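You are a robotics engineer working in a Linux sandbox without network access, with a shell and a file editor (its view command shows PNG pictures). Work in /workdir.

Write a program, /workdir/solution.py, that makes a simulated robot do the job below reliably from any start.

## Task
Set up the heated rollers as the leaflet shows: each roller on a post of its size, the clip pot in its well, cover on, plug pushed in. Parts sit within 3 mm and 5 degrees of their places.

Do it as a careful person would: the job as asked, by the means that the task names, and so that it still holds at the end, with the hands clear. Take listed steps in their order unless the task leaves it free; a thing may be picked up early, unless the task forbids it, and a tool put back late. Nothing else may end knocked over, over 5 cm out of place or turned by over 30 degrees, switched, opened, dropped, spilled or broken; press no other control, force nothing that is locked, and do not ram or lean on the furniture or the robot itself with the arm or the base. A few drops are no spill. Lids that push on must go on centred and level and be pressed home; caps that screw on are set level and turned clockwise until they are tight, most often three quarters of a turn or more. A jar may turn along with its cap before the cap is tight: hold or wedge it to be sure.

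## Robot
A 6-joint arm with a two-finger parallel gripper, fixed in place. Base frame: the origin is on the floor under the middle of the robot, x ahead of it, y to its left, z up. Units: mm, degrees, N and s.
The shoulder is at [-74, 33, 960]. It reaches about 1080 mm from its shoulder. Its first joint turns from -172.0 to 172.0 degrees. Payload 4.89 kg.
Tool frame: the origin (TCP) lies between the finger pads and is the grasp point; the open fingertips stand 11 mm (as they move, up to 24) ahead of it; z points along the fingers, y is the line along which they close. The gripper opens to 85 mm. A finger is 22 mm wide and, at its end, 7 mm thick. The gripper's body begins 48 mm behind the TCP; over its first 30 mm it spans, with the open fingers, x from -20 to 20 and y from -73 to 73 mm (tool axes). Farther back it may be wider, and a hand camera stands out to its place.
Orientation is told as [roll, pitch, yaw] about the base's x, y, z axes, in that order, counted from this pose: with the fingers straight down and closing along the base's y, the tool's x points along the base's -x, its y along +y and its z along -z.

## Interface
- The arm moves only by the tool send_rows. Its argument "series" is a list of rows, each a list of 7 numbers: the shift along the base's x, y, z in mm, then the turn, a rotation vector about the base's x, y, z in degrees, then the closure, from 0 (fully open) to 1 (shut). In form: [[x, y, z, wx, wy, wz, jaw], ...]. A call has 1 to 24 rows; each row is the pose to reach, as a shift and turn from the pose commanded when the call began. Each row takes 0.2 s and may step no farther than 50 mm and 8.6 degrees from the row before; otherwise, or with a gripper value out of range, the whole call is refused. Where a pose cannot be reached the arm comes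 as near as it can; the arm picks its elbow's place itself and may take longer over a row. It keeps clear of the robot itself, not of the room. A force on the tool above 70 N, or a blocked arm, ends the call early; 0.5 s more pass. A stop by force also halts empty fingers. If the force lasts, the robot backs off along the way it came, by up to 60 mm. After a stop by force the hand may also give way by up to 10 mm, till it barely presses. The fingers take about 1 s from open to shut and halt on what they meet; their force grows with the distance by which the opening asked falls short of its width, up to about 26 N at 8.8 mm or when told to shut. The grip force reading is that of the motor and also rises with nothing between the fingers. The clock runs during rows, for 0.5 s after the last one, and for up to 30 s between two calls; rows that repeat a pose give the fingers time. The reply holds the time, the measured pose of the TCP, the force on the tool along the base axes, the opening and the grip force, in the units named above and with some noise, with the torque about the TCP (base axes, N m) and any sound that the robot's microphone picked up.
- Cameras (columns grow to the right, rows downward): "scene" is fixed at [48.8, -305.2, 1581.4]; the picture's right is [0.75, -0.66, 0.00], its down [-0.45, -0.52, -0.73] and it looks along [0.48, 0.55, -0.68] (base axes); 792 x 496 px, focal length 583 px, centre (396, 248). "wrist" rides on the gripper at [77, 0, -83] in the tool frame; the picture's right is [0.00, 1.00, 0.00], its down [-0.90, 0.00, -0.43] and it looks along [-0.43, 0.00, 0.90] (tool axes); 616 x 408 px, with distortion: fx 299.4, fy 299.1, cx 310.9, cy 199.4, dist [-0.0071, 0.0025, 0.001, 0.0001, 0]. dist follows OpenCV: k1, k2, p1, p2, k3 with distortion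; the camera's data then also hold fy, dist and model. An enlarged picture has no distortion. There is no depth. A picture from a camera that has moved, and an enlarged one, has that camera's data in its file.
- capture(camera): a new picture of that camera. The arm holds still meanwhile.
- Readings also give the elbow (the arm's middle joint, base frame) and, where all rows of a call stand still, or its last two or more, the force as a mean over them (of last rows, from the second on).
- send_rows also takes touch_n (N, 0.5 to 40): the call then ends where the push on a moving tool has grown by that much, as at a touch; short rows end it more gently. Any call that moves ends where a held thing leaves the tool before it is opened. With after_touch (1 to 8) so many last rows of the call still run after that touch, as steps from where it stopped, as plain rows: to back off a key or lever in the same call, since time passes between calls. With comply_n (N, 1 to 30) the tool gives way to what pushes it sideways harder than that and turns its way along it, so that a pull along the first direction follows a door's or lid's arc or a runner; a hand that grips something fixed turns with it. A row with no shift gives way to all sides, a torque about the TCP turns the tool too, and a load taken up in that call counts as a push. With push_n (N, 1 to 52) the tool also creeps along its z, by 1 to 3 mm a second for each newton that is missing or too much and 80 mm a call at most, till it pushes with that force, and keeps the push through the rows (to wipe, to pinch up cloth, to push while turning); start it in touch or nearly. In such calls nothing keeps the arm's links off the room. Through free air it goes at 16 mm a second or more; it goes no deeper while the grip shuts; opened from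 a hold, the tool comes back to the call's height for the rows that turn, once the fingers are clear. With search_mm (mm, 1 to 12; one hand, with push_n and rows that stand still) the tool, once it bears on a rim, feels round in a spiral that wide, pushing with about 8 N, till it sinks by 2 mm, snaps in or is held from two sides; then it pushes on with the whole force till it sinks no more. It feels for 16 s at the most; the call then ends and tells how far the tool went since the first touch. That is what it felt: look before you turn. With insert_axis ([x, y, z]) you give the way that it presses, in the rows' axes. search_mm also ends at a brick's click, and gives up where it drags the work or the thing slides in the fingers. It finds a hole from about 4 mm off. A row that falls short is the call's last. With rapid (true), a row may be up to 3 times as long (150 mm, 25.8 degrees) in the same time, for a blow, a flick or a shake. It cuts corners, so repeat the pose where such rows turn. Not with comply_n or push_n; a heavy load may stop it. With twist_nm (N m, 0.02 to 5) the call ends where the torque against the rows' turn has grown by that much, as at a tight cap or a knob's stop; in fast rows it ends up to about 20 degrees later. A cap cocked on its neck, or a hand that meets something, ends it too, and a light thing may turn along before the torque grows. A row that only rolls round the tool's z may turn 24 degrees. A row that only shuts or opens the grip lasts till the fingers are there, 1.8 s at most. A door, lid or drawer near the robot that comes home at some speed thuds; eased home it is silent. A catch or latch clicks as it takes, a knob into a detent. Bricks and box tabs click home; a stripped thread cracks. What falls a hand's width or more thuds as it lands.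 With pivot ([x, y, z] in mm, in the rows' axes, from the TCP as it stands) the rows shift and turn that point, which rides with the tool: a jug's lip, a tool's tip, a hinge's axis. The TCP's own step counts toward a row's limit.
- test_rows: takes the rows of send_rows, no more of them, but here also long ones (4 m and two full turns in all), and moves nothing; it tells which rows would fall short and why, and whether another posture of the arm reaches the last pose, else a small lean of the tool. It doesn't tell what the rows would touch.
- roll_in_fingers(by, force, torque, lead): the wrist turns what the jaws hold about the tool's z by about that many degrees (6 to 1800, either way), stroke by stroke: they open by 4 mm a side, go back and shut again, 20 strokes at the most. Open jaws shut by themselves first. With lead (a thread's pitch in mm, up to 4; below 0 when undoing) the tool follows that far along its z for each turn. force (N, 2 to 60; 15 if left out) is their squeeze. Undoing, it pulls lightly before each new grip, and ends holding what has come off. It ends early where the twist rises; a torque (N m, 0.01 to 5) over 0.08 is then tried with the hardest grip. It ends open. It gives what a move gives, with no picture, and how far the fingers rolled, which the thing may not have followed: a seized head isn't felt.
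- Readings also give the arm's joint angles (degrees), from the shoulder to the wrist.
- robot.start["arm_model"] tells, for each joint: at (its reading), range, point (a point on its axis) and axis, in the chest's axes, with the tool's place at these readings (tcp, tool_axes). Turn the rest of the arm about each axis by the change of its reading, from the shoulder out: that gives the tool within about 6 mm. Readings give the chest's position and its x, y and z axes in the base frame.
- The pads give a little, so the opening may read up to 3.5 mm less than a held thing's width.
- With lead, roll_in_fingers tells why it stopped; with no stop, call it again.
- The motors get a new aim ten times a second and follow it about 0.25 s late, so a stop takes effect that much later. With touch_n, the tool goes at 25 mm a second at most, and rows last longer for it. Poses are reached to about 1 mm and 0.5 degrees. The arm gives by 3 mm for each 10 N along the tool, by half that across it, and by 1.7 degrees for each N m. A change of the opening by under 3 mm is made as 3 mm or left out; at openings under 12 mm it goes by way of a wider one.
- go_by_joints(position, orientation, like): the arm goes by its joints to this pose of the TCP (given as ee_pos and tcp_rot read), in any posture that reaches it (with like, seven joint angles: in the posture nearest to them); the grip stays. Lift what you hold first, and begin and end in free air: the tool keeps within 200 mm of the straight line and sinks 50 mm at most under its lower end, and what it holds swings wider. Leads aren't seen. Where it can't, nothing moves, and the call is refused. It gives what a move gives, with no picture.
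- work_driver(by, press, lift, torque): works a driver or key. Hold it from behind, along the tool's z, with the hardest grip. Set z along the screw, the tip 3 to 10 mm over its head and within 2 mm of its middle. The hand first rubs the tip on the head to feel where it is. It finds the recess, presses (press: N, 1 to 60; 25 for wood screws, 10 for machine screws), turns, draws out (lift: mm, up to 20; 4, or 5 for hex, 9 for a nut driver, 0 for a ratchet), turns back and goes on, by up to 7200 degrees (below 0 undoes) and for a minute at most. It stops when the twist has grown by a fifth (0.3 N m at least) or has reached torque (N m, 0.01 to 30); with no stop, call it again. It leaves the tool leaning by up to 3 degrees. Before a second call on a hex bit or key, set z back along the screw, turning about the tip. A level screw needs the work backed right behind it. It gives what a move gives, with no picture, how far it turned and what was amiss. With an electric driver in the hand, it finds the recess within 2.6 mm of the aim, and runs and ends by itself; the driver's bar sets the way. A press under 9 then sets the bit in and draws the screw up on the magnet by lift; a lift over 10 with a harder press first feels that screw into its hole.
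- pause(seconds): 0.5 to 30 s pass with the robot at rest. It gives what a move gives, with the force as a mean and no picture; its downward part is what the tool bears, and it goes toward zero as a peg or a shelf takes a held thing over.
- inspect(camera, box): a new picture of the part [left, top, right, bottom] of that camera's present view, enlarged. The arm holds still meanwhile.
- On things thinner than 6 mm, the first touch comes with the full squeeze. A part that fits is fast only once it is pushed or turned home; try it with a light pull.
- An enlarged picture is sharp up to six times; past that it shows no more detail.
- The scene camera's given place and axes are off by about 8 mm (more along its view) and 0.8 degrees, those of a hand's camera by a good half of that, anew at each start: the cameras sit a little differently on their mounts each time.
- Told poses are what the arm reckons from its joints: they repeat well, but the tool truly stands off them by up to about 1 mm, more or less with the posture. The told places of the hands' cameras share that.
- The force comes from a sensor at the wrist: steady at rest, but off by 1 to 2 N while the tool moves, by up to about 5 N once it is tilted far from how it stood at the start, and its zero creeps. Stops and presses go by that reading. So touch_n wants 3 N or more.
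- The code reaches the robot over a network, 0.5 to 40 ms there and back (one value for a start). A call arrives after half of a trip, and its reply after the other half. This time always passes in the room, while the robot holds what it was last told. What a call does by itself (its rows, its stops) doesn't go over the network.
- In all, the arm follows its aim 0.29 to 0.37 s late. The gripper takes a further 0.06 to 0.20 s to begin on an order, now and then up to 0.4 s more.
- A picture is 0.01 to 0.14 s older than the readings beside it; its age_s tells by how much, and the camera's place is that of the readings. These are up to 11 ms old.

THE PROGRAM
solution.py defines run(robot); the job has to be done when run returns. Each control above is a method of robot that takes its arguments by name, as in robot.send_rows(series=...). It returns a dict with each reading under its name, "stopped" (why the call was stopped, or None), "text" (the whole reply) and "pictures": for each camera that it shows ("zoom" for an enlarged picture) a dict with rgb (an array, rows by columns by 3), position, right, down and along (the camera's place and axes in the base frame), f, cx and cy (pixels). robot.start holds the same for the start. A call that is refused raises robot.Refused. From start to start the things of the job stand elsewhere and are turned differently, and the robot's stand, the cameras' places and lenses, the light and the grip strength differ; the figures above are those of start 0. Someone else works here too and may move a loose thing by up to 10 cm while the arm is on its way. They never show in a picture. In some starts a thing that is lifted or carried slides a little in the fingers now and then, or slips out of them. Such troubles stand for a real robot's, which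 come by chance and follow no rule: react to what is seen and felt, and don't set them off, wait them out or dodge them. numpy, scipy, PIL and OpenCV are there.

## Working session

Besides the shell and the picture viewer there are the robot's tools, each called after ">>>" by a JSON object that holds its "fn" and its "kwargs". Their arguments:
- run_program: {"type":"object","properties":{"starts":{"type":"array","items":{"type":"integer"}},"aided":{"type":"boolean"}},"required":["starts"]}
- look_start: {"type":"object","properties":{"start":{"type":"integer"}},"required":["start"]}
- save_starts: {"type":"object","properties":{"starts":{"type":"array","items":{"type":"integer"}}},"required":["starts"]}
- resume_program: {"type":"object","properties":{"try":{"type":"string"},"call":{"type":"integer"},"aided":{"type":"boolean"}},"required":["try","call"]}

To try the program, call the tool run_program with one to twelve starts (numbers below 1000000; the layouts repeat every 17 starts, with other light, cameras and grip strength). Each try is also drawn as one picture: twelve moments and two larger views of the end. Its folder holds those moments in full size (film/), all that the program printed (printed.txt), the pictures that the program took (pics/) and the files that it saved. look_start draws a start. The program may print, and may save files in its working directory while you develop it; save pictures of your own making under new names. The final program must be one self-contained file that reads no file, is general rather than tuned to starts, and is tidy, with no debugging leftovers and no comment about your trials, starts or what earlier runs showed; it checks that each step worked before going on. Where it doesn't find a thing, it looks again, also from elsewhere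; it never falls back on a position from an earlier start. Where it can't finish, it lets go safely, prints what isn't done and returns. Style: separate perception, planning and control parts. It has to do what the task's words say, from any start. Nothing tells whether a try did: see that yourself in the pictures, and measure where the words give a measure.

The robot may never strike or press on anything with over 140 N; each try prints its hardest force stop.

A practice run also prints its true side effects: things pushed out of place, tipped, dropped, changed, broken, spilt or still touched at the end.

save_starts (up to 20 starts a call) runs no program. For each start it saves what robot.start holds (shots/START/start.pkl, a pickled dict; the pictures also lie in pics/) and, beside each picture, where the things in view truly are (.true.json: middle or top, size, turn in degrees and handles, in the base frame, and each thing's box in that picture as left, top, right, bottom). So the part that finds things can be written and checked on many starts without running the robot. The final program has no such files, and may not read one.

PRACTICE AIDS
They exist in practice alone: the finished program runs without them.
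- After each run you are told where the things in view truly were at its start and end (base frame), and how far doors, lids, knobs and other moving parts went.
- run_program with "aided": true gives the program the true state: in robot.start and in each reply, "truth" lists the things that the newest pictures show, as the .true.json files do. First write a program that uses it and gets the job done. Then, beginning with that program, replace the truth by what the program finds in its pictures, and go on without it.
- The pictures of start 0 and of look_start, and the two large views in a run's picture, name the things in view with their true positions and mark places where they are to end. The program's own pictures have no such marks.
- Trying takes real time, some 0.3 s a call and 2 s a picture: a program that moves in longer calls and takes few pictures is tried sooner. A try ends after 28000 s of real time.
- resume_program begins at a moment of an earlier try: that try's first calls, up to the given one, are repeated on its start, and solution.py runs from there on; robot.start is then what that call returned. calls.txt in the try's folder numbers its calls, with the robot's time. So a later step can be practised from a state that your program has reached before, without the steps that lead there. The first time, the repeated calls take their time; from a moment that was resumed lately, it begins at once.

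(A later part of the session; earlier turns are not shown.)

>>> {"fn": "run_program", "kwargs": {"starts": [204,211,213,214,215,216,217,218,219,220,228,229], "aided": true}}

```text
start 204: the program ran to its end; ended at 445 s after 265 calls; force stops 0; side effects: none; picture: runs/016_start204/film.png
truly, at the start (base frame, mm): large hair roller middle [594.0, 748.0, 779.0], turned 125.0 degrees; large hair roller middle [632.0, 658.0, 779.0], turned -90.0 degrees; large hair roller middle [500.0, 591.0, 779.0], turned -90.0 degrees; large hair roller middle [583.0, 577.0, 779.0], turned 86.0 degrees; medium hair roller middle [380.0, 695.0, 771.0], turned -53.0 degrees; medium hair roller middle [572.0, 509.0, 779.0], turned 31.0 degrees; medium hair roller middle [645.0, 512.0, 779.0], turned -155.0 degrees; medium hair roller middle [566.0, 658.0, 779.0], turned -90.0 degrees; small hair roller middle [500.0, 658.0, 779.0], turned -90.0 degrees; small hair roller middle [510.0, 497.0, 779.0], turned 36.0 degrees; small hair roller middle [769.0, 667.0, 752.0], turned 89.0 degrees; small hair roller middle [632.0, 591.0, 779.0], turned -90.0 degrees; clip pot middle [708.0, 521.0, 778.0], turned -90.0 degrees; roller cover middle [561.0, -45.0, 791.0], turned 2.0 degrees; heater plug middle [704.0, 90.0, 748.0], turned 90.0 degrees
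truly, at the end (base frame, mm): large hair roller middle [600.0, 423.0, 829.0], turned 94.0 degrees; large hair roller middle [601.0, 368.0, 829.0], turned -120.0 degrees; large hair roller middle [601.0, 311.0, 829.0], turned -120.0 degrees; large hair roller middle [601.0, 255.0, 829.0], turned 71.0 degrees; medium hair roller middle [551.0, 367.0, 829.0], turned -83.0 degrees; medium hair roller middle [552.0, 423.0, 829.0], turned 17.0 degrees; medium hair roller middle [552.0, 311.0, 829.0], turned -169.0 degrees; medium hair roller middle [552.0, 255.0, 829.0], turned -90.0 degrees; small hair roller middle [507.0, 311.0, 829.0], turned -120.0 degrees; small hair roller middle [506.0, 255.0, 829.0], turned 20.0 degrees; small hair roller middle [507.0, 423.0, 829.0], turned 88.0 degrees; small hair roller middle [507.0, 367.0, 829.0], turned -105.0 degrees; clip pot middle [555.0, 202.0, 820.0], turned -121.0 degrees; roller cover middle [555.0, 311.0, 841.0], turned -90.0 degrees; heater plug middle [586.0, 155.0, 764.0], turned 4.0 degrees; roller heater middle [555.0, 310.0, 793.0], turned -90.0 degrees
Done: rollers and pot seated, cover on, plug in.

start 211: the program ran to its end; ended at 493 s after 284 calls; force stops 0; side effects: none; picture: runs/016_start211/film.png
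truly, at the start (base frame, mm): large hair roller middle [669.0, -72.0, 779.0], turned -143.0 degrees; large hair roller middle [682.0, -141.0, 779.0], turned -90.0 degrees; large hair roller middle [538.0, -195.0, 779.0], turned 103.0 degrees; large hair roller middle [616.0, -208.0, 779.0], turned -90.0 degrees; medium hair roller middle [467.0, -105.0, 771.0], turned 61.0 degrees; medium hair roller middle [603.0, -322.0, 776.0], turned -85.0 degrees; medium hair roller middle [707.0, -292.0, 779.0], turned -173.0 degrees; medium hair roller middle [600.0, -262.0, 779.0], turned -9.0 degrees; small hair roller middle [610.0, -153.0, 779.0], turned -50.0 degrees; small hair roller middle [530.0, -276.0, 779.0], turned -3.0 degrees; small hair roller middle [749.0, -50.0, 779.0], turned 172.0 degrees; small hair roller middle [559.0, -327.0, 775.0], turned -103.0 degrees; clip pot middle [750.0, -200.0, 778.0], turned 65.0 degrees; roller cover middle [671.0, -838.0, 791.0], turned 178.0 degrees; heater plug middle [754.0, -710.0, 748.0], turned 90.0 degrees
truly, at the end (base frame, mm): large hair roller middle [651.0, -488.0, 829.0], turned -173.0 degrees; large hair roller middle [652.0, -545.0, 829.0], turned -90.0 degrees; large hair roller middle [651.0, -433.0, 829.0], turned 88.0 degrees; large hair roller middle [651.0, -377.0, 829.0], turned -75.0 degrees; medium hair roller middle [602.0, -489.0, 829.0], turned 45.0 degrees; medium hair roller middle [602.0, -377.0, 829.0], turned -102.0 degrees; medium hair roller middle [602.0, -545.0, 829.0], turned -173.0 degrees; medium hair roller middle [602.0, -433.0, 829.0], turned -24.0 degrees; small hair roller middle [557.0, -545.0, 829.0], turned -80.0 degrees; small hair roller middle [557.0, -489.0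, 829.0], turned -18.0 degrees; small hair roller middle [557.0, -433.0, 829.0], turned 127.0 degrees; small hair roller middle [557.0, -377.0, 829.0], turned -42.0 degrees; clip pot middle [605.0, -598.0, 820.0], turned 21.0 degrees; roller cover middle [605.0, -491.0, 841.0], turned 90.0 degrees; heater plug middle [635.0, -644.0, 764.0], turned 2.0 degrees; roller heater middle [605.0, -490.0, 793.0], turned -90.0 degrees
Done: rollers and pot seated, cover on, plug in.

start 213: the program ran to its end; ended at 415 s after 249 calls; force stops 0; side effects: none; picture: runs/016_start213/film.png
truly, at the start (base frame, mm): large hair roller middle [765.0, 442.0, 779.0], turned -163.0 degrees; large hair roller middle [708.0, 353.0, 779.0], turned 164.0 degrees; large hair roller middle [540.0, 294.0, 779.0], turned 44.0 degrees; large hair roller middle [616.0, 292.0, 779.0], turned -90.0 degrees; medium hair roller middle [371.0, 409.0, 771.0], turned 56.0 degrees; medium hair roller middle [616.0, 225.0, 779.0], turned -90.0 degrees; medium hair roller middle [692.0, 212.0, 779.0], turned 21.0 degrees; medium hair roller middle [616.0, 359.0, 779.0], turned -90.0 degrees; small hair roller middle [550.0, 359.0, 779.0], turned -90.0 degrees; small hair roller middle [550.0, 225.0, 779.0], turned -90.0 degrees; small hair roller middle [681.0, 497.0, 752.0], turned 1.0 degrees; small hair roller middle [667.0, 277.0, 779.0], turned 149.0 degrees; clip pot middle [546.0, 458.0, 778.0], turned -176.0 degrees; roller cover middle [607.0, -377.0, 791.0], turned 12.0 degrees; heater plug middle [754.0, -210.0, 748.0], turned 90.0 degrees
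truly, at the end (base frame, mm): large hair roller middle [651.0, 67.0, 829.0], turned 168.0 degrees; large hair roller middle [651.0, 124.0, 829.0], turned 134.0 degrees; large hair roller middle [651.0, 11.0, 829.0], turned 14.0 degrees; large hair roller middle [651.0, -45.0, 829.0], turned -90.0 degrees; medium hair roller middle [602.0, 67.0, 829.0], turned 10.0 degrees; medium hair roller middle [602.0, 11.0, 829.0], turned -120.0 degrees; medium hair roller middle [602.0, -45.0, 829.0], turned 20.0 degrees; medium hair roller middle [602.0, 123.0, 829.0], turned -120.0 degrees; small hair roller middle [557.0, -45.0, 829.0], turned -120.0 degrees; small hair roller middle [557.0, 67.0, 829.0], turned -106.0 degrees; small hair roller middle [557.0, 123.0, 829.0], turned -45.0 degrees; small hair roller middle [557.0, 11.0, 829.0], turned 119.0 degrees; clip pot middle [605.0, -97.0, 820.0], turned 124.0 degrees; roller cover middle [605.0, 10.0, 841.0], turned 90.0 degrees; heater plug middle [636.0, -144.0, 764.0], turned 4.0 degrees; roller heater middle [605.0, 10.0, 793.0], turned -90.0 degrees
Done: rollers and pot seated, cover on, plug in.

start 214: the program ran to its end; ended at 442 s after 276 calls; force stops 0; side effects: none; picture: runs/016_start214/film.png
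truly, at the start (base frame, mm): large hair roller middle [699.0, 701.0, 779.0], turned 16.0 degrees; large hair roller middle [632.0, 659.0, 779.0], turned -90.0 degrees; large hair roller middle [500.0, 592.0, 779.0], turned -90.0 degrees; large hair roller middle [562.0, 611.0, 779.0], turned -91.0 degrees; medium hair roller middle [498.0, 740.0, 779.0], turned 52.0 degrees; medium hair roller middle [576.0, 496.0, 779.0], turned 49.0 degrees; medium hair roller middle [632.0, 525.0, 779.0], turned -90.0 degrees; medium hair roller middle [566.0, 659.0, 779.0], turned -90.0 degrees; small hair roller middle [500.0, 659.0, 779.0], turned -90.0 degrees; small hair roller middle [512.0, 517.0, 779.0], turned 174.0 degrees; small hair roller middle [684.0, 623.0, 779.0], turned 126.0 degrees; small hair roller middle [632.0, 592.0, 779.0], turned -90.0 degrees; clip pot middle [746.0, 474.0, 774.0], turned 180.0 degrees; roller cover middle [502.0, -16.0, 791.0], turned 75.0 degrees; heater plug middle [704.0, 90.0, 748.0], turned 90.0 degrees
truly, at the end (base frame, mm): large hair roller middle [601.0, 423.0, 829.0], turned 46.0 degrees; large hair roller middle [601.0, 256.0, 829.0], turned -90.0 degrees; large hair roller middle [602.0, 311.0, 829.0], turned -120.0 degrees; large hair roller middle [601.0, 367.0, 829.0], turned -76.0 degrees; medium hair roller middle [552.0, 255.0, 829.0], turned 38.0 degrees; medium hair roller middle [552.0, 423.0, 829.0], turned 64.0 degrees; medium hair roller middle [552.0, 311.0, 829.0], turned -121.0 degrees; medium hair roller middle [552.0, 367.0, 829.0], turned -105.0 degrees; small hair roller middle [507.0, 255.0, 829.0], turned 110.0 degrees; clip pot middle [556.0, 202.0, 820.0], turned -172.0 degrees; roller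 cover middle [556.0, 311.0, 841.0], turned 90.0 degrees; heater plug middle [586.0, 155.0, 764.0], turned 4.0 degrees; roller heater middle [555.0, 310.0, 793.0], turned -90.0 degrees; heater cord middle [824.0, 49.0, 771.0]; roller leaflet middle [880.0, 335.0, 873.0], turned -91.0 degrees
Looking again: the fingers did not close on the large roller.
Looking again: a clip pot is not where it was seen.
Done: rollers and pot seated, cover on, plug in.

start 215: the program ran to its end; ended at 480 s after 279 calls; force stops 0; side effects: none; picture: runs/016_start215/film.png
truly, at the start (base frame, mm): large hair roller middle [732.0, 534.0, 779.0], turned -37.0 degrees; large hair roller middle [632.0, 558.0, 779.0], turned -90.0 degrees; large hair roller middle [500.0, 491.0, 779.0], turned -90.0 degrees; large hair roller middle [566.0, 491.0, 779.0], turned -90.0 degrees; medium hair roller middle [500.0, 625.0, 779.0], turned -90.0 degrees; medium hair roller middle [566.0, 424.0, 779.0], turned -90.0 degrees; medium hair roller middle [632.0, 424.0, 779.0], turned -90.0 degrees; medium hair roller middle [566.0, 558.0, 779.0], turned -90.0 degrees; small hair roller middle [500.0, 558.0, 779.0], turned -90.0 degrees; small hair roller middle [506.0, 442.0, 779.0], turned -10.0 degrees; small hair roller middle [660.0, 698.0, 752.0], turned -177.0 degrees; small hair roller middle [632.0, 491.0, 779.0], turned -90.0 degrees; clip pot middle [696.0, 405.0, 778.0], turned -102.0 degrees; roller cover middle [543.0, -189.0, 791.0], turned 3.0 degrees; heater plug middle [704.0, -10.0, 748.0], turned 90.0 degrees; roller heater middle [555.0, 210.0, 793.0], turned -90.0 degrees
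truly, at the end (base frame, mm): large hair roller middle [601.0, 155.0, 829.0], turned -32.0 degrees; large hair roller middle [601.0, 211.0, 829.0], turned -90.0 degrees; large hair roller middle [602.0, 323.0, 829.0], turned -90.0 degrees; large hair roller middle [601.0, 268.0, 829.0], turned -120.0 degrees; medium hair roller middle [552.0, 267.0, 829.0], turned -120.0 degrees; medium hair roller middle [552.0, 156.0, 829.0], turned -100.0 degrees; medium hair roller middle [552.0, 211.0, 829.0], turned -127.0 degrees; medium hair roller middle [551.0, 323.0, 829.0], turned -120.0 degrees; small hair roller middle [507.0, 211.0, 829.0], turned -120.0 degrees; small hair roller middle [507.0, 267.0, 829.0], turned -25.0 degrees; small hair roller middle [507.0, 323.0, 829.0], turned -136.0 degrees; small hair roller middle [507.0, 155.0, 829.0], turned -105.0 degrees; clip pot middle [555.0, 102.0, 820.0], turned -132.0 degrees; roller cover middle [555.0, 211.0, 841.0], turned 90.0 degrees; heater plug middle [586.0, 55.0, 764.0], turned 4.0 degrees; roller heater middle [555.0, 210.0, 793.0], turned -90.0 degrees
Looking again: the fingers did not close on the large roller.
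Done: rollers and pot seated, cover on, plug in.

start 216: the program ran to its end; ended at 446 s after 270 calls; force stops 0; side effects: none; picture: runs/016_start216/film.png
truly, at the start (base frame, mm): large hair roller middle [283.0, 692.0, 779.0], turned 12.0 degrees; large hair roller middle [370.0, 665.0, 779.0], turned -45.0 degrees; large hair roller middle [304.0, 559.0, 779.0], turned 23.0 degrees; large hair roller middle [383.0, 566.0, 779.0], turned 39.0 degrees; medium hair roller middle [221.0, 630.0, 779.0], turned 27.0 degrees; medium hair roller middle [454.0, 581.0, 779.0], turned -143.0 degrees; medium hair roller middle [499.0, 537.0, 776.0], turned -151.0 degrees; medium hair roller middle [324.0, 618.0, 779.0], turned -45.0 degrees; small hair roller middle [409.0, 495.0, 779.0], turned 116.0 degrees; small hair roller middle [341.0, 427.0, 752.0], turned -41.0 degrees; small hair roller middle [409.0, 697.0, 779.0], turned -94.0 degrees; small hair roller middle [419.0, 640.0, 779.0], turned 63.0 degrees; clip pot middle [371.0, 782.0, 778.0], turned -54.0 degrees; roller cover middle [780.0, 90.0, 791.0], turned -141.0 degrees; heater plug middle [823.0, 314.0, 748.0], turned 135.0 degrees; roller heater middle [562.0, 364.0, 793.0], turned -45.0 degrees
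truly, at the end (base frame, mm): large hair roller middle [555.0, 437.0, 829.0], turned -18.0 degrees; large hair roller middle [594.0, 398.0, 829.0], turned -75.0 degrees; large hair roller middle [634.0, 358.0, 829.0], turned 9.0 degrees; large hair roller middle [514.0, 477.0, 829.0], turned 24.0 degrees; medium hair roller middle [559.0, 363.0, 829.0], turned -18.0 degrees; medium hair roller middle [520.0, 402.0, 829.0], turned -158.0 degrees; medium hair roller middle [480.0, 442.0, 829.0], turned -76.0 degrees; medium hair roller middle [599.0, 323.0, 829.0], turned -45.0 degrees; small hair roller middle [488.0, 371.0, 829.0], turned 101.0 degrees; small hair roller middle [448.0, 410.0, 829.0], turned 78.0 degrees; small hair roller middle [527.0, 331.0, 829.0], turned -123.0 degrees; small hair roller middle [567.0, 292.0, 829.0], turned 48.0 degrees; clip pot middle [639.0, 288.0, 820.0], turned -128.0 degrees; roller cover middle [563.0, 364.0, 841.0], turned 135.0 degrees; heater plug middle [694.0, 277.0, 764.0], turned 49.0 degrees; roller heater middle [562.0, 364.0, 793.0], turned -45.0 degrees
Looking again: the fingers did not close on the medium roller.
Done: rollers and pot seated, cover on, plug in.

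start 217: the program ran to its end; ended at 424 s after 262 calls; force stops 0; side effects: none; picture: runs/016_start217/film.png
truly, at the start (base frame, mm): large hair roller middle [783.0, 690.0, 779.0], turned -49.0 degrees; large hair roller middle [682.0, 608.0, 779.0], turned -90.0 degrees; large hair roller middle [550.0, 542.0, 779.0], turned -90.0 degrees; large hair roller middle [616.0, 541.0, 779.0], turned -90.0 degrees; medium hair roller middle [587.0, 677.0, 779.0], turned 69.0 degrees; medium hair roller middle [632.0, 446.0, 779.0], turned 61.0 degrees; medium hair roller middle [696.0, 451.0, 779.0], turned -155.0 degrees; medium hair roller middle [628.0, 600.0, 779.0], turned 43.0 degrees; small hair roller middle [565.0, 604.0, 779.0], turned 36.0 degrees; small hair roller middle [557.0, 423.0, 775.0], turned 96.0 degrees; small hair roller middle [648.0, 709.0, 779.0], turned 137.0 degrees; small hair roller middle [666.0, 506.0, 779.0], turned 155.0 degrees; clip pot middle [763.0, 531.0, 778.0], turned 6.0 degrees; roller cover middle [541.0, -124.0, 791.0], turned 29.0 degrees; heater plug middle [754.0, 40.0, 748.0], turned 90.0 degrees
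truly, at the end (base frame, mm): large hair roller middle [651.0, 373.0, 829.0], turned -109.0 degrees; large hair roller middle [651.0, 205.0, 829.0], turned -105.0 degrees; large hair roller middle [651.0, 261.0, 829.0], turned -91.0 degrees; large hair roller middle [651.0, 318.0, 829.0], turned -90.0 degrees; medium hair roller middle [602.0, 317.0, 829.0], turned 40.0 degrees; medium hair roller middle [602.0, 373.0, 829.0], turned 76.0 degrees; medium hair roller middle [601.0, 261.0, 829.0], turned -169.0 degrees; medium hair roller middle [602.0, 205.0, 829.0], turned 44.0 degrees; small hair roller middle [557.0, 206.0, 829.0], turned 21.0 degrees; small hair roller middle [557.0, 373.0, 829.0], turned 156.0 degrees; small hair roller middle [557.0, 317.0, 829.0], turned 122.0 degrees; small hair roller middle [557.0, 261.0, 829.0], turned 139.0 degrees; clip pot middle [606.0, 152.0, 820.0], turned -24.0 degrees; roller cover middle [605.0, 259.0, 841.0], turned 90.0 degrees; heater plug middle [635.0, 106.0, 764.0], turned 1.0 degrees; roller heater middle [605.0, 260.0, 793.0], turned -90.0 degrees
Looking again: a large roller is not where it was seen.
Done: rollers and pot seated, cover on, plug in.

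start 218: the program ran to its end; ended at 893 s after 503 calls; force stops 0; side effects: hr large2 on the floor; picture: runs/016_start218/film.png
truly, at the start (base frame, mm): large hair roller middle [784.0, 750.0, 758.0], turned -3.0 degrees; large hair roller middle [726.0, 592.0, 779.0], turned -2.0 degrees; large hair roller middle [600.0, 541.0, 779.0], turned -90.0 degrees; large hair roller middle [666.0, 541.0, 779.0], turned -90.0 degrees; medium hair roller middle [534.0, 680.0, 756.0], turned 88.0 degrees; medium hair roller middle [662.0, 428.0, 777.0], turned -6.0 degrees; medium hair roller middle [747.0, 447.0, 779.0], turned -133.0 degrees; medium hair roller middle [666.0, 608.0, 779.0], turned -90.0 degrees; small hair roller middle [606.0, 599.0, 779.0], turned 44.0 degrees; small hair roller middle [600.0, 474.0, 779.0], turned -90.0 degrees; small hair roller middle [717.0, 747.0, 752.0], turned 3.0 degrees; small hair roller middle [732.0, 541.0, 779.0], turned -90.0 degrees; clip pot middle [807.0, 569.0, 778.0], turned -95.0 degrees; roller cover middle [612.0, -79.0, 791.0], turned -71.0 degrees; heater plug middle [804.0, 40.0, 748.0], turned 90.0 degrees
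truly, at the end (base frame, mm): large hair roller middle [701.0, 317.0, 829.0], turned -115.0 degrees; large hair roller middle [701.0, 261.0, 829.0], turned -2.0 degrees; large hair roller middle [701.0, 205.0, 829.0], turned -90.0 degrees; medium hair roller middle [534.0, 680.0, 756.0], turned 88.0 degrees; medium hair roller middle [667.0, 425.0, 776.0], turned -19.0 degrees; medium hair roller middle [747.0, 447.0, 779.0], turned -133.0 degrees; medium hair roller middle [666.0, 609.0, 779.0], turned -90.0 degrees; small hair roller middle [606.0, 599.0, 779.0], turned 44.0 degrees; small hair roller middle [598.0, 476.0, 779.0], turned -91.0 degrees; small hair roller middle [717.0, 747.0, 752.0], turned 3.0 degrees; small hair roller middle [732.0, 542.0, 779.0], turned -90.0 degrees; clip pot middle [807.0, 569.0, 778.0], turned -95.0 degrees; roller cover middle [612.0, -79.0, 791.0], turned -71.0 degrees; heater plug middle [804.0, 40.0, 748.0], turned 90.0 degrees; roller heater middle [655.0, 260.0, 793.0], turned -90.0 degrees
Looking again: a move ended early (stopped in row 7: the held thing left the tool; the commanded pose is now the measured one).
Looking again: no large roller can be taken.
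Looking again: no large roller can be taken.
Looking again: no large roller can be taken.
Looking again: no large roller can be taken.
Looking again: no large roller can be taken.
Looking again: no large roller can be taken.
Looking again: no large roller can be taken.
Looking again: no large roller can be taken.
Looking again: no large roller can be taken.
Not done, as too many steps failed: 1 x large roller, 4 x medium roller, 4 x small roller, 1 x clip pot, cover, plug.

start 219: the program ran to its end; ended at 586 s after 341 calls; force stops 0; side effects: none; picture: runs/016_start219/film.png
truly, at the start (base frame, mm): large hair roller middle [687.0, 795.0, 779.0], turned -22.0 degrees; large hair roller middle [673.0, 709.0, 779.0], turned -87.0 degrees; large hair roller middle [545.0, 634.0, 779.0], turned -87.0 degrees; large hair roller middle [611.0, 638.0, 779.0], turned -87.0 degrees; medium hair roller middle [417.0, 775.0, 771.0], turned -146.0 degrees; medium hair roller middle [614.0, 571.0, 779.0], turned -87.0 degrees; medium hair roller middle [669.0, 578.0, 779.0], turned 107.0 degrees; medium hair roller middle [607.0, 705.0, 779.0], turned -87.0 degrees; small hair roller middle [541.0, 701.0, 779.0], turned -87.0 degrees; small hair roller middle [557.0, 579.0, 779.0], turned 178.0 degrees; small hair roller middle [769.0, 679.0, 779.0], turned 85.0 degrees; small hair roller middle [677.0, 642.0, 779.0], turned -87.0 degrees; clip pot middle [781.0, 566.0, 778.0], turned -28.0 degrees; roller cover middle [604.0, -20.0, 791.0], turned -22.0 degrees; heater plug middle [754.0, 140.0, 748.0], turned 90.0 degrees; roller heater middle [605.0, 360.0, 793.0], turned -90.0 degrees
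truly, at the end (base frame, mm): large hair roller middle [651.0, 473.0, 829.0], turned 180.0 degrees; large hair roller middle [651.0, 418.0, 829.0], turned -132.0 degrees; large hair roller middle [651.0, 305.0, 829.0], turned -149.0 degrees; large hair roller middle [652.0, 361.0, 829.0], turned -117.0 degrees; medium hair roller middle [602.0, 361.0, 829.0], turned -176.0 degrees; medium hair roller middle [602.0, 417.0, 829.0], turned -102.0 degrees; medium hair roller middle [602.0, 473.0, 829.0], turned 98.0 degrees; medium hair roller middle [601.0, 305.0, 829.0], turned -117.0 degrees; small hair roller middle [557.0, 305.0, 829.0], turned -117.0 degrees; small hair roller middle [557.0, 417.0, 829.0], turned 163.0 degrees; small hair roller middle [557.0, 473.0, 829.0], turned 84.0 degrees; small hair roller middle [557.0, 361.0, 829.0], turned -102.0 degrees; clip pot middle [604.0, 252.0, 820.0], turned -13.0 degrees; roller cover middle [605.0, 360.0, 841.0], turned 90.0 degrees; heater plug middle [636.0, 206.0, 764.0], turned 3.0 degrees; roller heater middle [605.0, 360.0, 793.0], turned -90.0 degrees
Looking again: a move ended early (stopped in row 3: the held thing left the tool; the commanded pose is now the measured one).
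Done: rollers and pot seated, cover on, plug in.

start 220: the program ran to its end; ended at 606 s after 339 calls; force stops 0; side effects: none; picture: runs/016_start220/film.png
truly, at the start (base frame, mm): large hair roller middle [528.0, 847.0, 758.0], turned 5.0 degrees; large hair roller middle [616.0, 704.0, 779.0], turned 176.0 degrees; large hair roller middle [440.0, 620.0, 758.0], turned -98.0 degrees; large hair roller middle [566.0, 641.0, 779.0], turned -90.0 degrees; medium hair roller middle [418.0, 775.0, 771.0], turned 70.0 degrees; medium hair roller middle [566.0, 574.0, 779.0], turned -90.0 degrees; medium hair roller middle [632.0, 574.0, 779.0], turned -90.0 degrees; medium hair roller middle [551.0, 707.0, 779.0], turned 163.0 degrees; small hair roller middle [500.0, 708.0, 779.0], turned -90.0 degrees; small hair roller middle [503.0, 546.0, 779.0], turned -62.0 degrees; small hair roller middle [694.0, 500.0, 752.0], turned 178.0 degrees; small hair roller middle [650.0, 642.0, 779.0], turned 93.0 degrees; clip pot middle [720.0, 729.0, 778.0], turned -70.0 degrees; roller cover middle [571.0, -38.0, 791.0], turned -5.0 degrees; heater plug middle [704.0, 140.0, 748.0], turned 90.0 degrees
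truly, at the end (base frame, mm): large hair roller middle [601.0, 473.0, 829.0], turned 146.0 degrees; large hair roller middle [601.0, 361.0, 829.0], turned 147.0 degrees; large hair roller middle [601.0, 417.0, 829.0], turned 157.0 degrees; large hair roller middle [602.0, 305.0, 829.0], turned -90.0 degrees; medium hair roller middle [552.0, 361.0, 829.0], turned 41.0 degrees; medium hair roller middle [552.0, 417.0, 829.0], turned -105.0 degrees; medium hair roller middle [552.0, 305.0, 829.0], turned -105.0 degrees; medium hair roller middle [552.0, 473.0, 829.0], turned 148.0 degrees; small hair roller middle [507.0, 305.0, 829.0], turned -120.0 degrees; small hair roller middle [507.0, 473.0, 829.0], turned -15.0 degrees; clip pot middle [555.0, 251.0, 820.0], turned -101.0 degrees; roller cover middle [554.0, 360.0, 841.0], turned 90.0 degrees; heater plug middle [585.0, 206.0, 764.0], turned 1.0 degrees; roller heater middle [555.0, 360.0, 793.0], turned -90.0 degrees; heater cord middle [821.0, 100.0, 772.0]; roller leaflet middle [883.0, 377.0, 873.0], turned -91.0 degrees
Done: rollers and pot seated, cover on, plug in.

start 228: the program ran to its end; ended at 456 s after 277 calls; force stops 0; side effects: hr plug is still touched; picture: runs/016_start228/film.png
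truly, at the start (base frame, mm): large hair roller middle [669.0, -72.0, 779.0], turned -143.0 degrees; large hair roller middle [682.0, -141.0, 779.0], turned -90.0 degrees; large hair roller middle [538.0, -195.0, 779.0], turned 103.0 degrees; large hair roller middle [616.0, -208.0, 779.0], turned -90.0 degrees; medium hair roller middle [467.0, -105.0, 771.0], turned 61.0 degrees; medium hair roller middle [603.0, -322.0, 776.0], turned -85.0 degrees; medium hair roller middle [707.0, -292.0, 779.0], turned -173.0 degrees; medium hair roller middle [600.0, -262.0, 779.0], turned -9.0 degrees; small hair roller middle [610.0, -153.0, 779.0], turned -50.0 degrees; small hair roller middle [530.0, -276.0, 779.0], turned -3.0 degrees; small hair roller middle [749.0, -50.0, 779.0], turned 172.0 degrees; small hair roller middle [559.0, -326.0, 775.0], turned -103.0 degrees; clip pot middle [750.0, -200.0, 778.0], turned 65.0 degrees; roller cover middle [671.0, -838.0, 791.0], turned 178.0 degrees; heater plug middle [754.0, -710.0, 748.0], turned 90.0 degrees; roller board middle [655.0, -175.0, 744.0], turned -90.0 degrees
truly, at the end (base frame, mm): large hair roller middle [650.0, -541.0, 829.0], turned -158.0 degrees; large hair roller middle [650.0, -430.0, 829.0], turned -120.0 degrees; large hair roller middle [651.0, -486.0, 829.0], turned 89.0 degrees; large hair roller middle [650.0, -374.0, 829.0], turned -75.0 degrees; medium hair roller middle [602.0, -486.0, 829.0], turned 45.0 degrees; medium hair roller middle [601.0, -374.0, 829.0], turned -102.0 degrees; medium hair roller middle [602.0, -542.0, 829.0], turned -173.0 degrees; medium hair roller middle [601.0, -430.0, 829.0], turned -23.0 degrees; small hair roller middle [557.0, -542.0, 829.0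], turned -80.0 degrees; small hair roller middle [557.0, -486.0, 829.0], turned -18.0 degrees; small hair roller middle [557.0, -430.0, 829.0], turned 126.0 degrees; small hair roller middle [557.0, -374.0, 829.0], turned -45.0 degrees; clip pot middle [605.0, -595.0, 820.0], turned 21.0 degrees; roller cover middle [604.0, -487.0, 841.0], turned 90.0 degrees; heater plug middle [631.0, -657.0, 781.0], turned 43.0 degrees; roller heater middle [605.0, -486.0, 793.0], turned -90.0 degrees
Looking again: the plug does not snap in.
Looking again: there is no free way for the hand.
Looking again: there is no free way for the hand.
Looking again: there is no free way for the hand.
Looking again: there is no free way for the hand.
Looking again: there is no free way for the hand.
Looking again: there is no free way for the hand.
Looking again: there is no free way for the hand.
Looking again: there is no free way for the hand.
Not done, as too many steps failed: plug.

start 229: the program ran to its end; ended at 533 s after 321 calls; force stops 0; side effects: none; picture: runs/016_start229/film.png
truly, at the start (base frame, mm): large hair roller middle [731.0, 533.0, 779.0], turned -30.0 degrees; large hair roller middle [632.0, 558.0, 779.0], turned -90.0 degrees; large hair roller middle [500.0, 491.0, 779.0], turned -90.0 degrees; large hair roller middle [566.0, 491.0, 779.0], turned -90.0 degrees; medium hair roller middle [436.0, 639.0, 771.0], turned 40.0 degrees; medium hair roller middle [549.0, 400.0, 779.0], turned -22.0 degrees; medium hair roller middle [632.0, 392.0, 779.0], turned -33.0 degrees; medium hair roller middle [566.0, 558.0, 779.0], turned -90.0 degrees; small hair roller middle [499.0, 540.0, 779.0], turned -116.0 degrees; small hair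 roller middle [490.0, 412.0, 779.0], turned 118.0 degrees; small hair roller middle [709.0, 434.0, 779.0], turned 12.0 degrees; small hair roller middle [632.0, 491.0, 779.0], turned -90.0 degrees; clip pot middle [704.0, 713.0, 762.0], turned 171.0 degrees; roller cover middle [533.0, -127.0, 791.0], turned -97.0 degrees; heater plug middle [704.0, -10.0, 748.0], turned 90.0 degrees
truly, at the end (base frame, mm): large hair roller middle [601.0, 158.0, 829.0], turned -30.0 degrees; large hair roller middle [601.0, 214.0, 829.0], turned -120.0 degrees; large hair roller middle [600.0, 270.0, 829.0], turned -89.0 degrees; large hair roller middle [601.0, 326.0, 829.0], turned -120.0 degrees; medium hair roller middle [552.0, 270.0, 829.0], turned 10.0 degrees; medium hair roller middle [552.0, 158.0, 829.0], turned -21.0 degrees; medium hair roller middle [552.0, 326.0, 829.0], turned -2.0 degrees; medium hair roller middle [552.0, 214.0, 829.0], turned -135.0 degrees; small hair roller middle [507.0, 326.0, 829.0], turned -130.0 degrees; small hair roller middle [507.0, 158.0, 829.0], turned -105.0 degrees; clip pot middle [555.0, 105.0, 820.0], turned -130.0 degrees; roller cover middle [555.0, 213.0, 841.0], turned -90.0 degrees; heater plug middle [586.0, 59.0, 764.0], turned 3.0 degrees; roller heater middle [555.0, 213.0, 793.0], turned -90.0 degrees; heater cord middle [823.0, -48.0, 772.0]
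Looking again: the fingers did not close on the large roller.
Looking again: the plug does not snap in.
Done: rollers and pot seated, cover on, plug in.
```

```bash
cd /workdir && ls && wc -l src/*.py && python3 dev/dig.py 016 | head -150
```

```text
dev
pics
runs
sheet.py
shots
solution.py
src
start0
truth_all.txt
    99 src/a_head.py
   227 src/b_geometry.py
   383 src/c1_view.py
   133 src/c2_heater.py
   272 src/c3_parts.py
   123 src/c4_things.py
    94 src/d_arm.py
   126 src/e1_scene.py
   137 src/e2_grips.py
   250 src/e3_planner.py
   131 src/f_control.py
   298 src/g_scout.py
   273 src/h_job.py
  2546 total
016_start204 held 0.65/2.6 track_h 0.55/1.0 confirm 0.61/1.3 sight_t 0.94/0.8 cover_i 0.86/0.7 sight 0.62 plug 0.10/1.4 0.60/2.2 aside 2 search 0 slides [] stray [] real 697 cpu 31
016_start211 held 0.50/5.4 track_h 0.13/2.9 confirm 0.60/1.3 sight_t 0.56/2.0 cover_i 0.77/2.9 sight 0.56 plug 0.12/0.3 0.52/0.8 aside 1 search 1 slides [5.4] stray [] real 811 cpu 60
016_start213 held 0.65/1.1 track_h 0.50/0.9 confirm 0.60/1.1 sight_t 0.94/0.9 cover_i 0.86/0.7 sight 0.66 plug 0.10/1.2 0.62/1.1 aside 1 search 0 slides [] stray [] real 641 cpu 27
016_start214 held 0.75/2.6 track_h 0.56/1.1 confirm 0.62/1.4 sight_t 0.92/1.2 cover_i 0.88/0.5 sight 0.54 plug 0.08/1.3 0.60/1.9 aside 0 search 1 slides [] stray [] real 687 cpu 29
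       102.7 PRINT Looking again: the fingers did not close on the large roller.
       315.0 PRINT Looking again: a clip pot is not where it was seen.
016_start215 held 0.65/2.4 track_h 0.66/0.9 confirm 0.67/1.1 sight_t 0.59/1.4 cover_i 0.84/1.4 sight 0.59 plug 0.10/1.6 0.60/2.2 aside 2 search 0 slides [] stray [] real 714 cpu 33
        63.1 PRINT Looking again: the fingers did not close on the large roller.
016_start216 held 0.72/2.0 track_h 0.59/0.5 confirm 0.65/1.5 sight_t 0.93/1.2 cover_i 0.84/1.0 sight 0.62 plug 0.00/0.1 0.63/1.6 aside 1 search 0 slides [] stray [] real 690 cpu 30
       124.7 PRINT Looking again: the fingers did not close on the medium roller.
016_start217 held 0.72/1.1 track_h 0.66/1.2 confirm 0.61/1.0 sight_t 0.97/0.9 cover_i 0.90/0.5 sight 0.64 plug 0.10/1.7 0.54/0.3 aside 1 search 0 slides [] stray [] real 685 cpu 27
        56.5 PRINT Looking again: a large roller is not where it was seen.
016_start218 held 0.82/1.2 track_h 0.67/0.4 confirm 0.66/0.5 sight 0.69 plug  aside 2 search 0 slides [] stray [] real 965 cpu 37
        69.0 PRINT Looking again: a move ended early (stopped in row 7: the held thing left the tool; the commanded pose is now the measured one).
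        73.5     ['heard: thud, thud']
       268.0 PRINT Looking again: no large roller can be taken.
       345.8 PRINT Looking again: no large roller can be taken.
       425.6 PRINT Looking again: no large roller can be taken.
       504.8 PRINT Looking again: no large roller can be taken.
       582.4 PRINT Looking again: no large roller can be taken.
       661.4 PRINT Looking again: no large roller can be taken.
       738.6 PRINT Looking again: no large roller can be taken.
       816.0 PRINT Looking again: no large roller can be taken.
       893.4 PRINT Looking again: no large roller can be taken.
       893.4 PRINT Not done, as too many steps failed: 1 x large roller, 4 x medium roller, 4 x small roller, 1 x clip pot, cover, plug.
016_start219 held 0.42/3.3 track_h 0.60/1.7 confirm 0.63/1.3 sight_t 0.69/1.0 cover_i 0.88/0.7 sight 0.60 plug 0.15/1.2 0.58/0.8 aside 8 search 1 slides [3.3] stray [] real 869 cpu 42
       181.3 PRINT Looking again: a move ended early (stopped in row 3: the held thing left the tool; the commanded pose is now the measured one).
016_start220 held 0.65/13.5 track_h 0.56/0.9 confirm 0.65/1.4 sight_t 0.96/1.2 cover_i 0.90/0.4 sight 0.69 plug 0.15/1.3 0.52/0.3 aside 5 search 0 slides [13.5, 3.5] stray [] real 852 cpu 51
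016_start228 held 0.50/3.5 track_h 0.58/0.9 confirm 0.61/1.4 sight_t 0.71/3.4 cover_i 0.85/1.9 sight 0.58 plug 0.15/0.6 aside 1 search 1 slides [3.5] stray [] real 805 cpu 36
       447.4     ['heard: pop']
       447.4 PRINT Looking again: the plug does not snap in.
       447.4 PRINT Looking again: there is no free way for the hand.
       447.4 PRINT Looking again: there is no free way for the hand.
       447.4 PRINT Looking again: there is no free way for the hand.
       447.4 PRINT Looking again: there is no free way for the hand.
       447.4 PRINT Looking again: there is no free way for the hand.
       447.4 PRINT Looking again: there is no free way for the hand.
       447.4 PRINT Looking again: there is no free way for the hand.
       447.4 PRINT Looking again: there is no free way for the hand.
       456.4 PRINT Not done, as too many steps failed: plug.
016_start229 held 0.67/1.4 track_h 0.58/3.2 confirm 0.59/0.9 sight_t 0.47/1.2 cover_i 0.90/0.6 sight 0.48 plug 0.12/1.4 0.10/1.5 0.58/1.1 aside 2 search 1 slides [] stray [] real 872 cpu 34
        86.1 PRINT Looking again: the fingers did not close on the large roller.
       473.1     ['heard: pop']
       473.1 PRINT Looking again: the plug does not snap in.
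```

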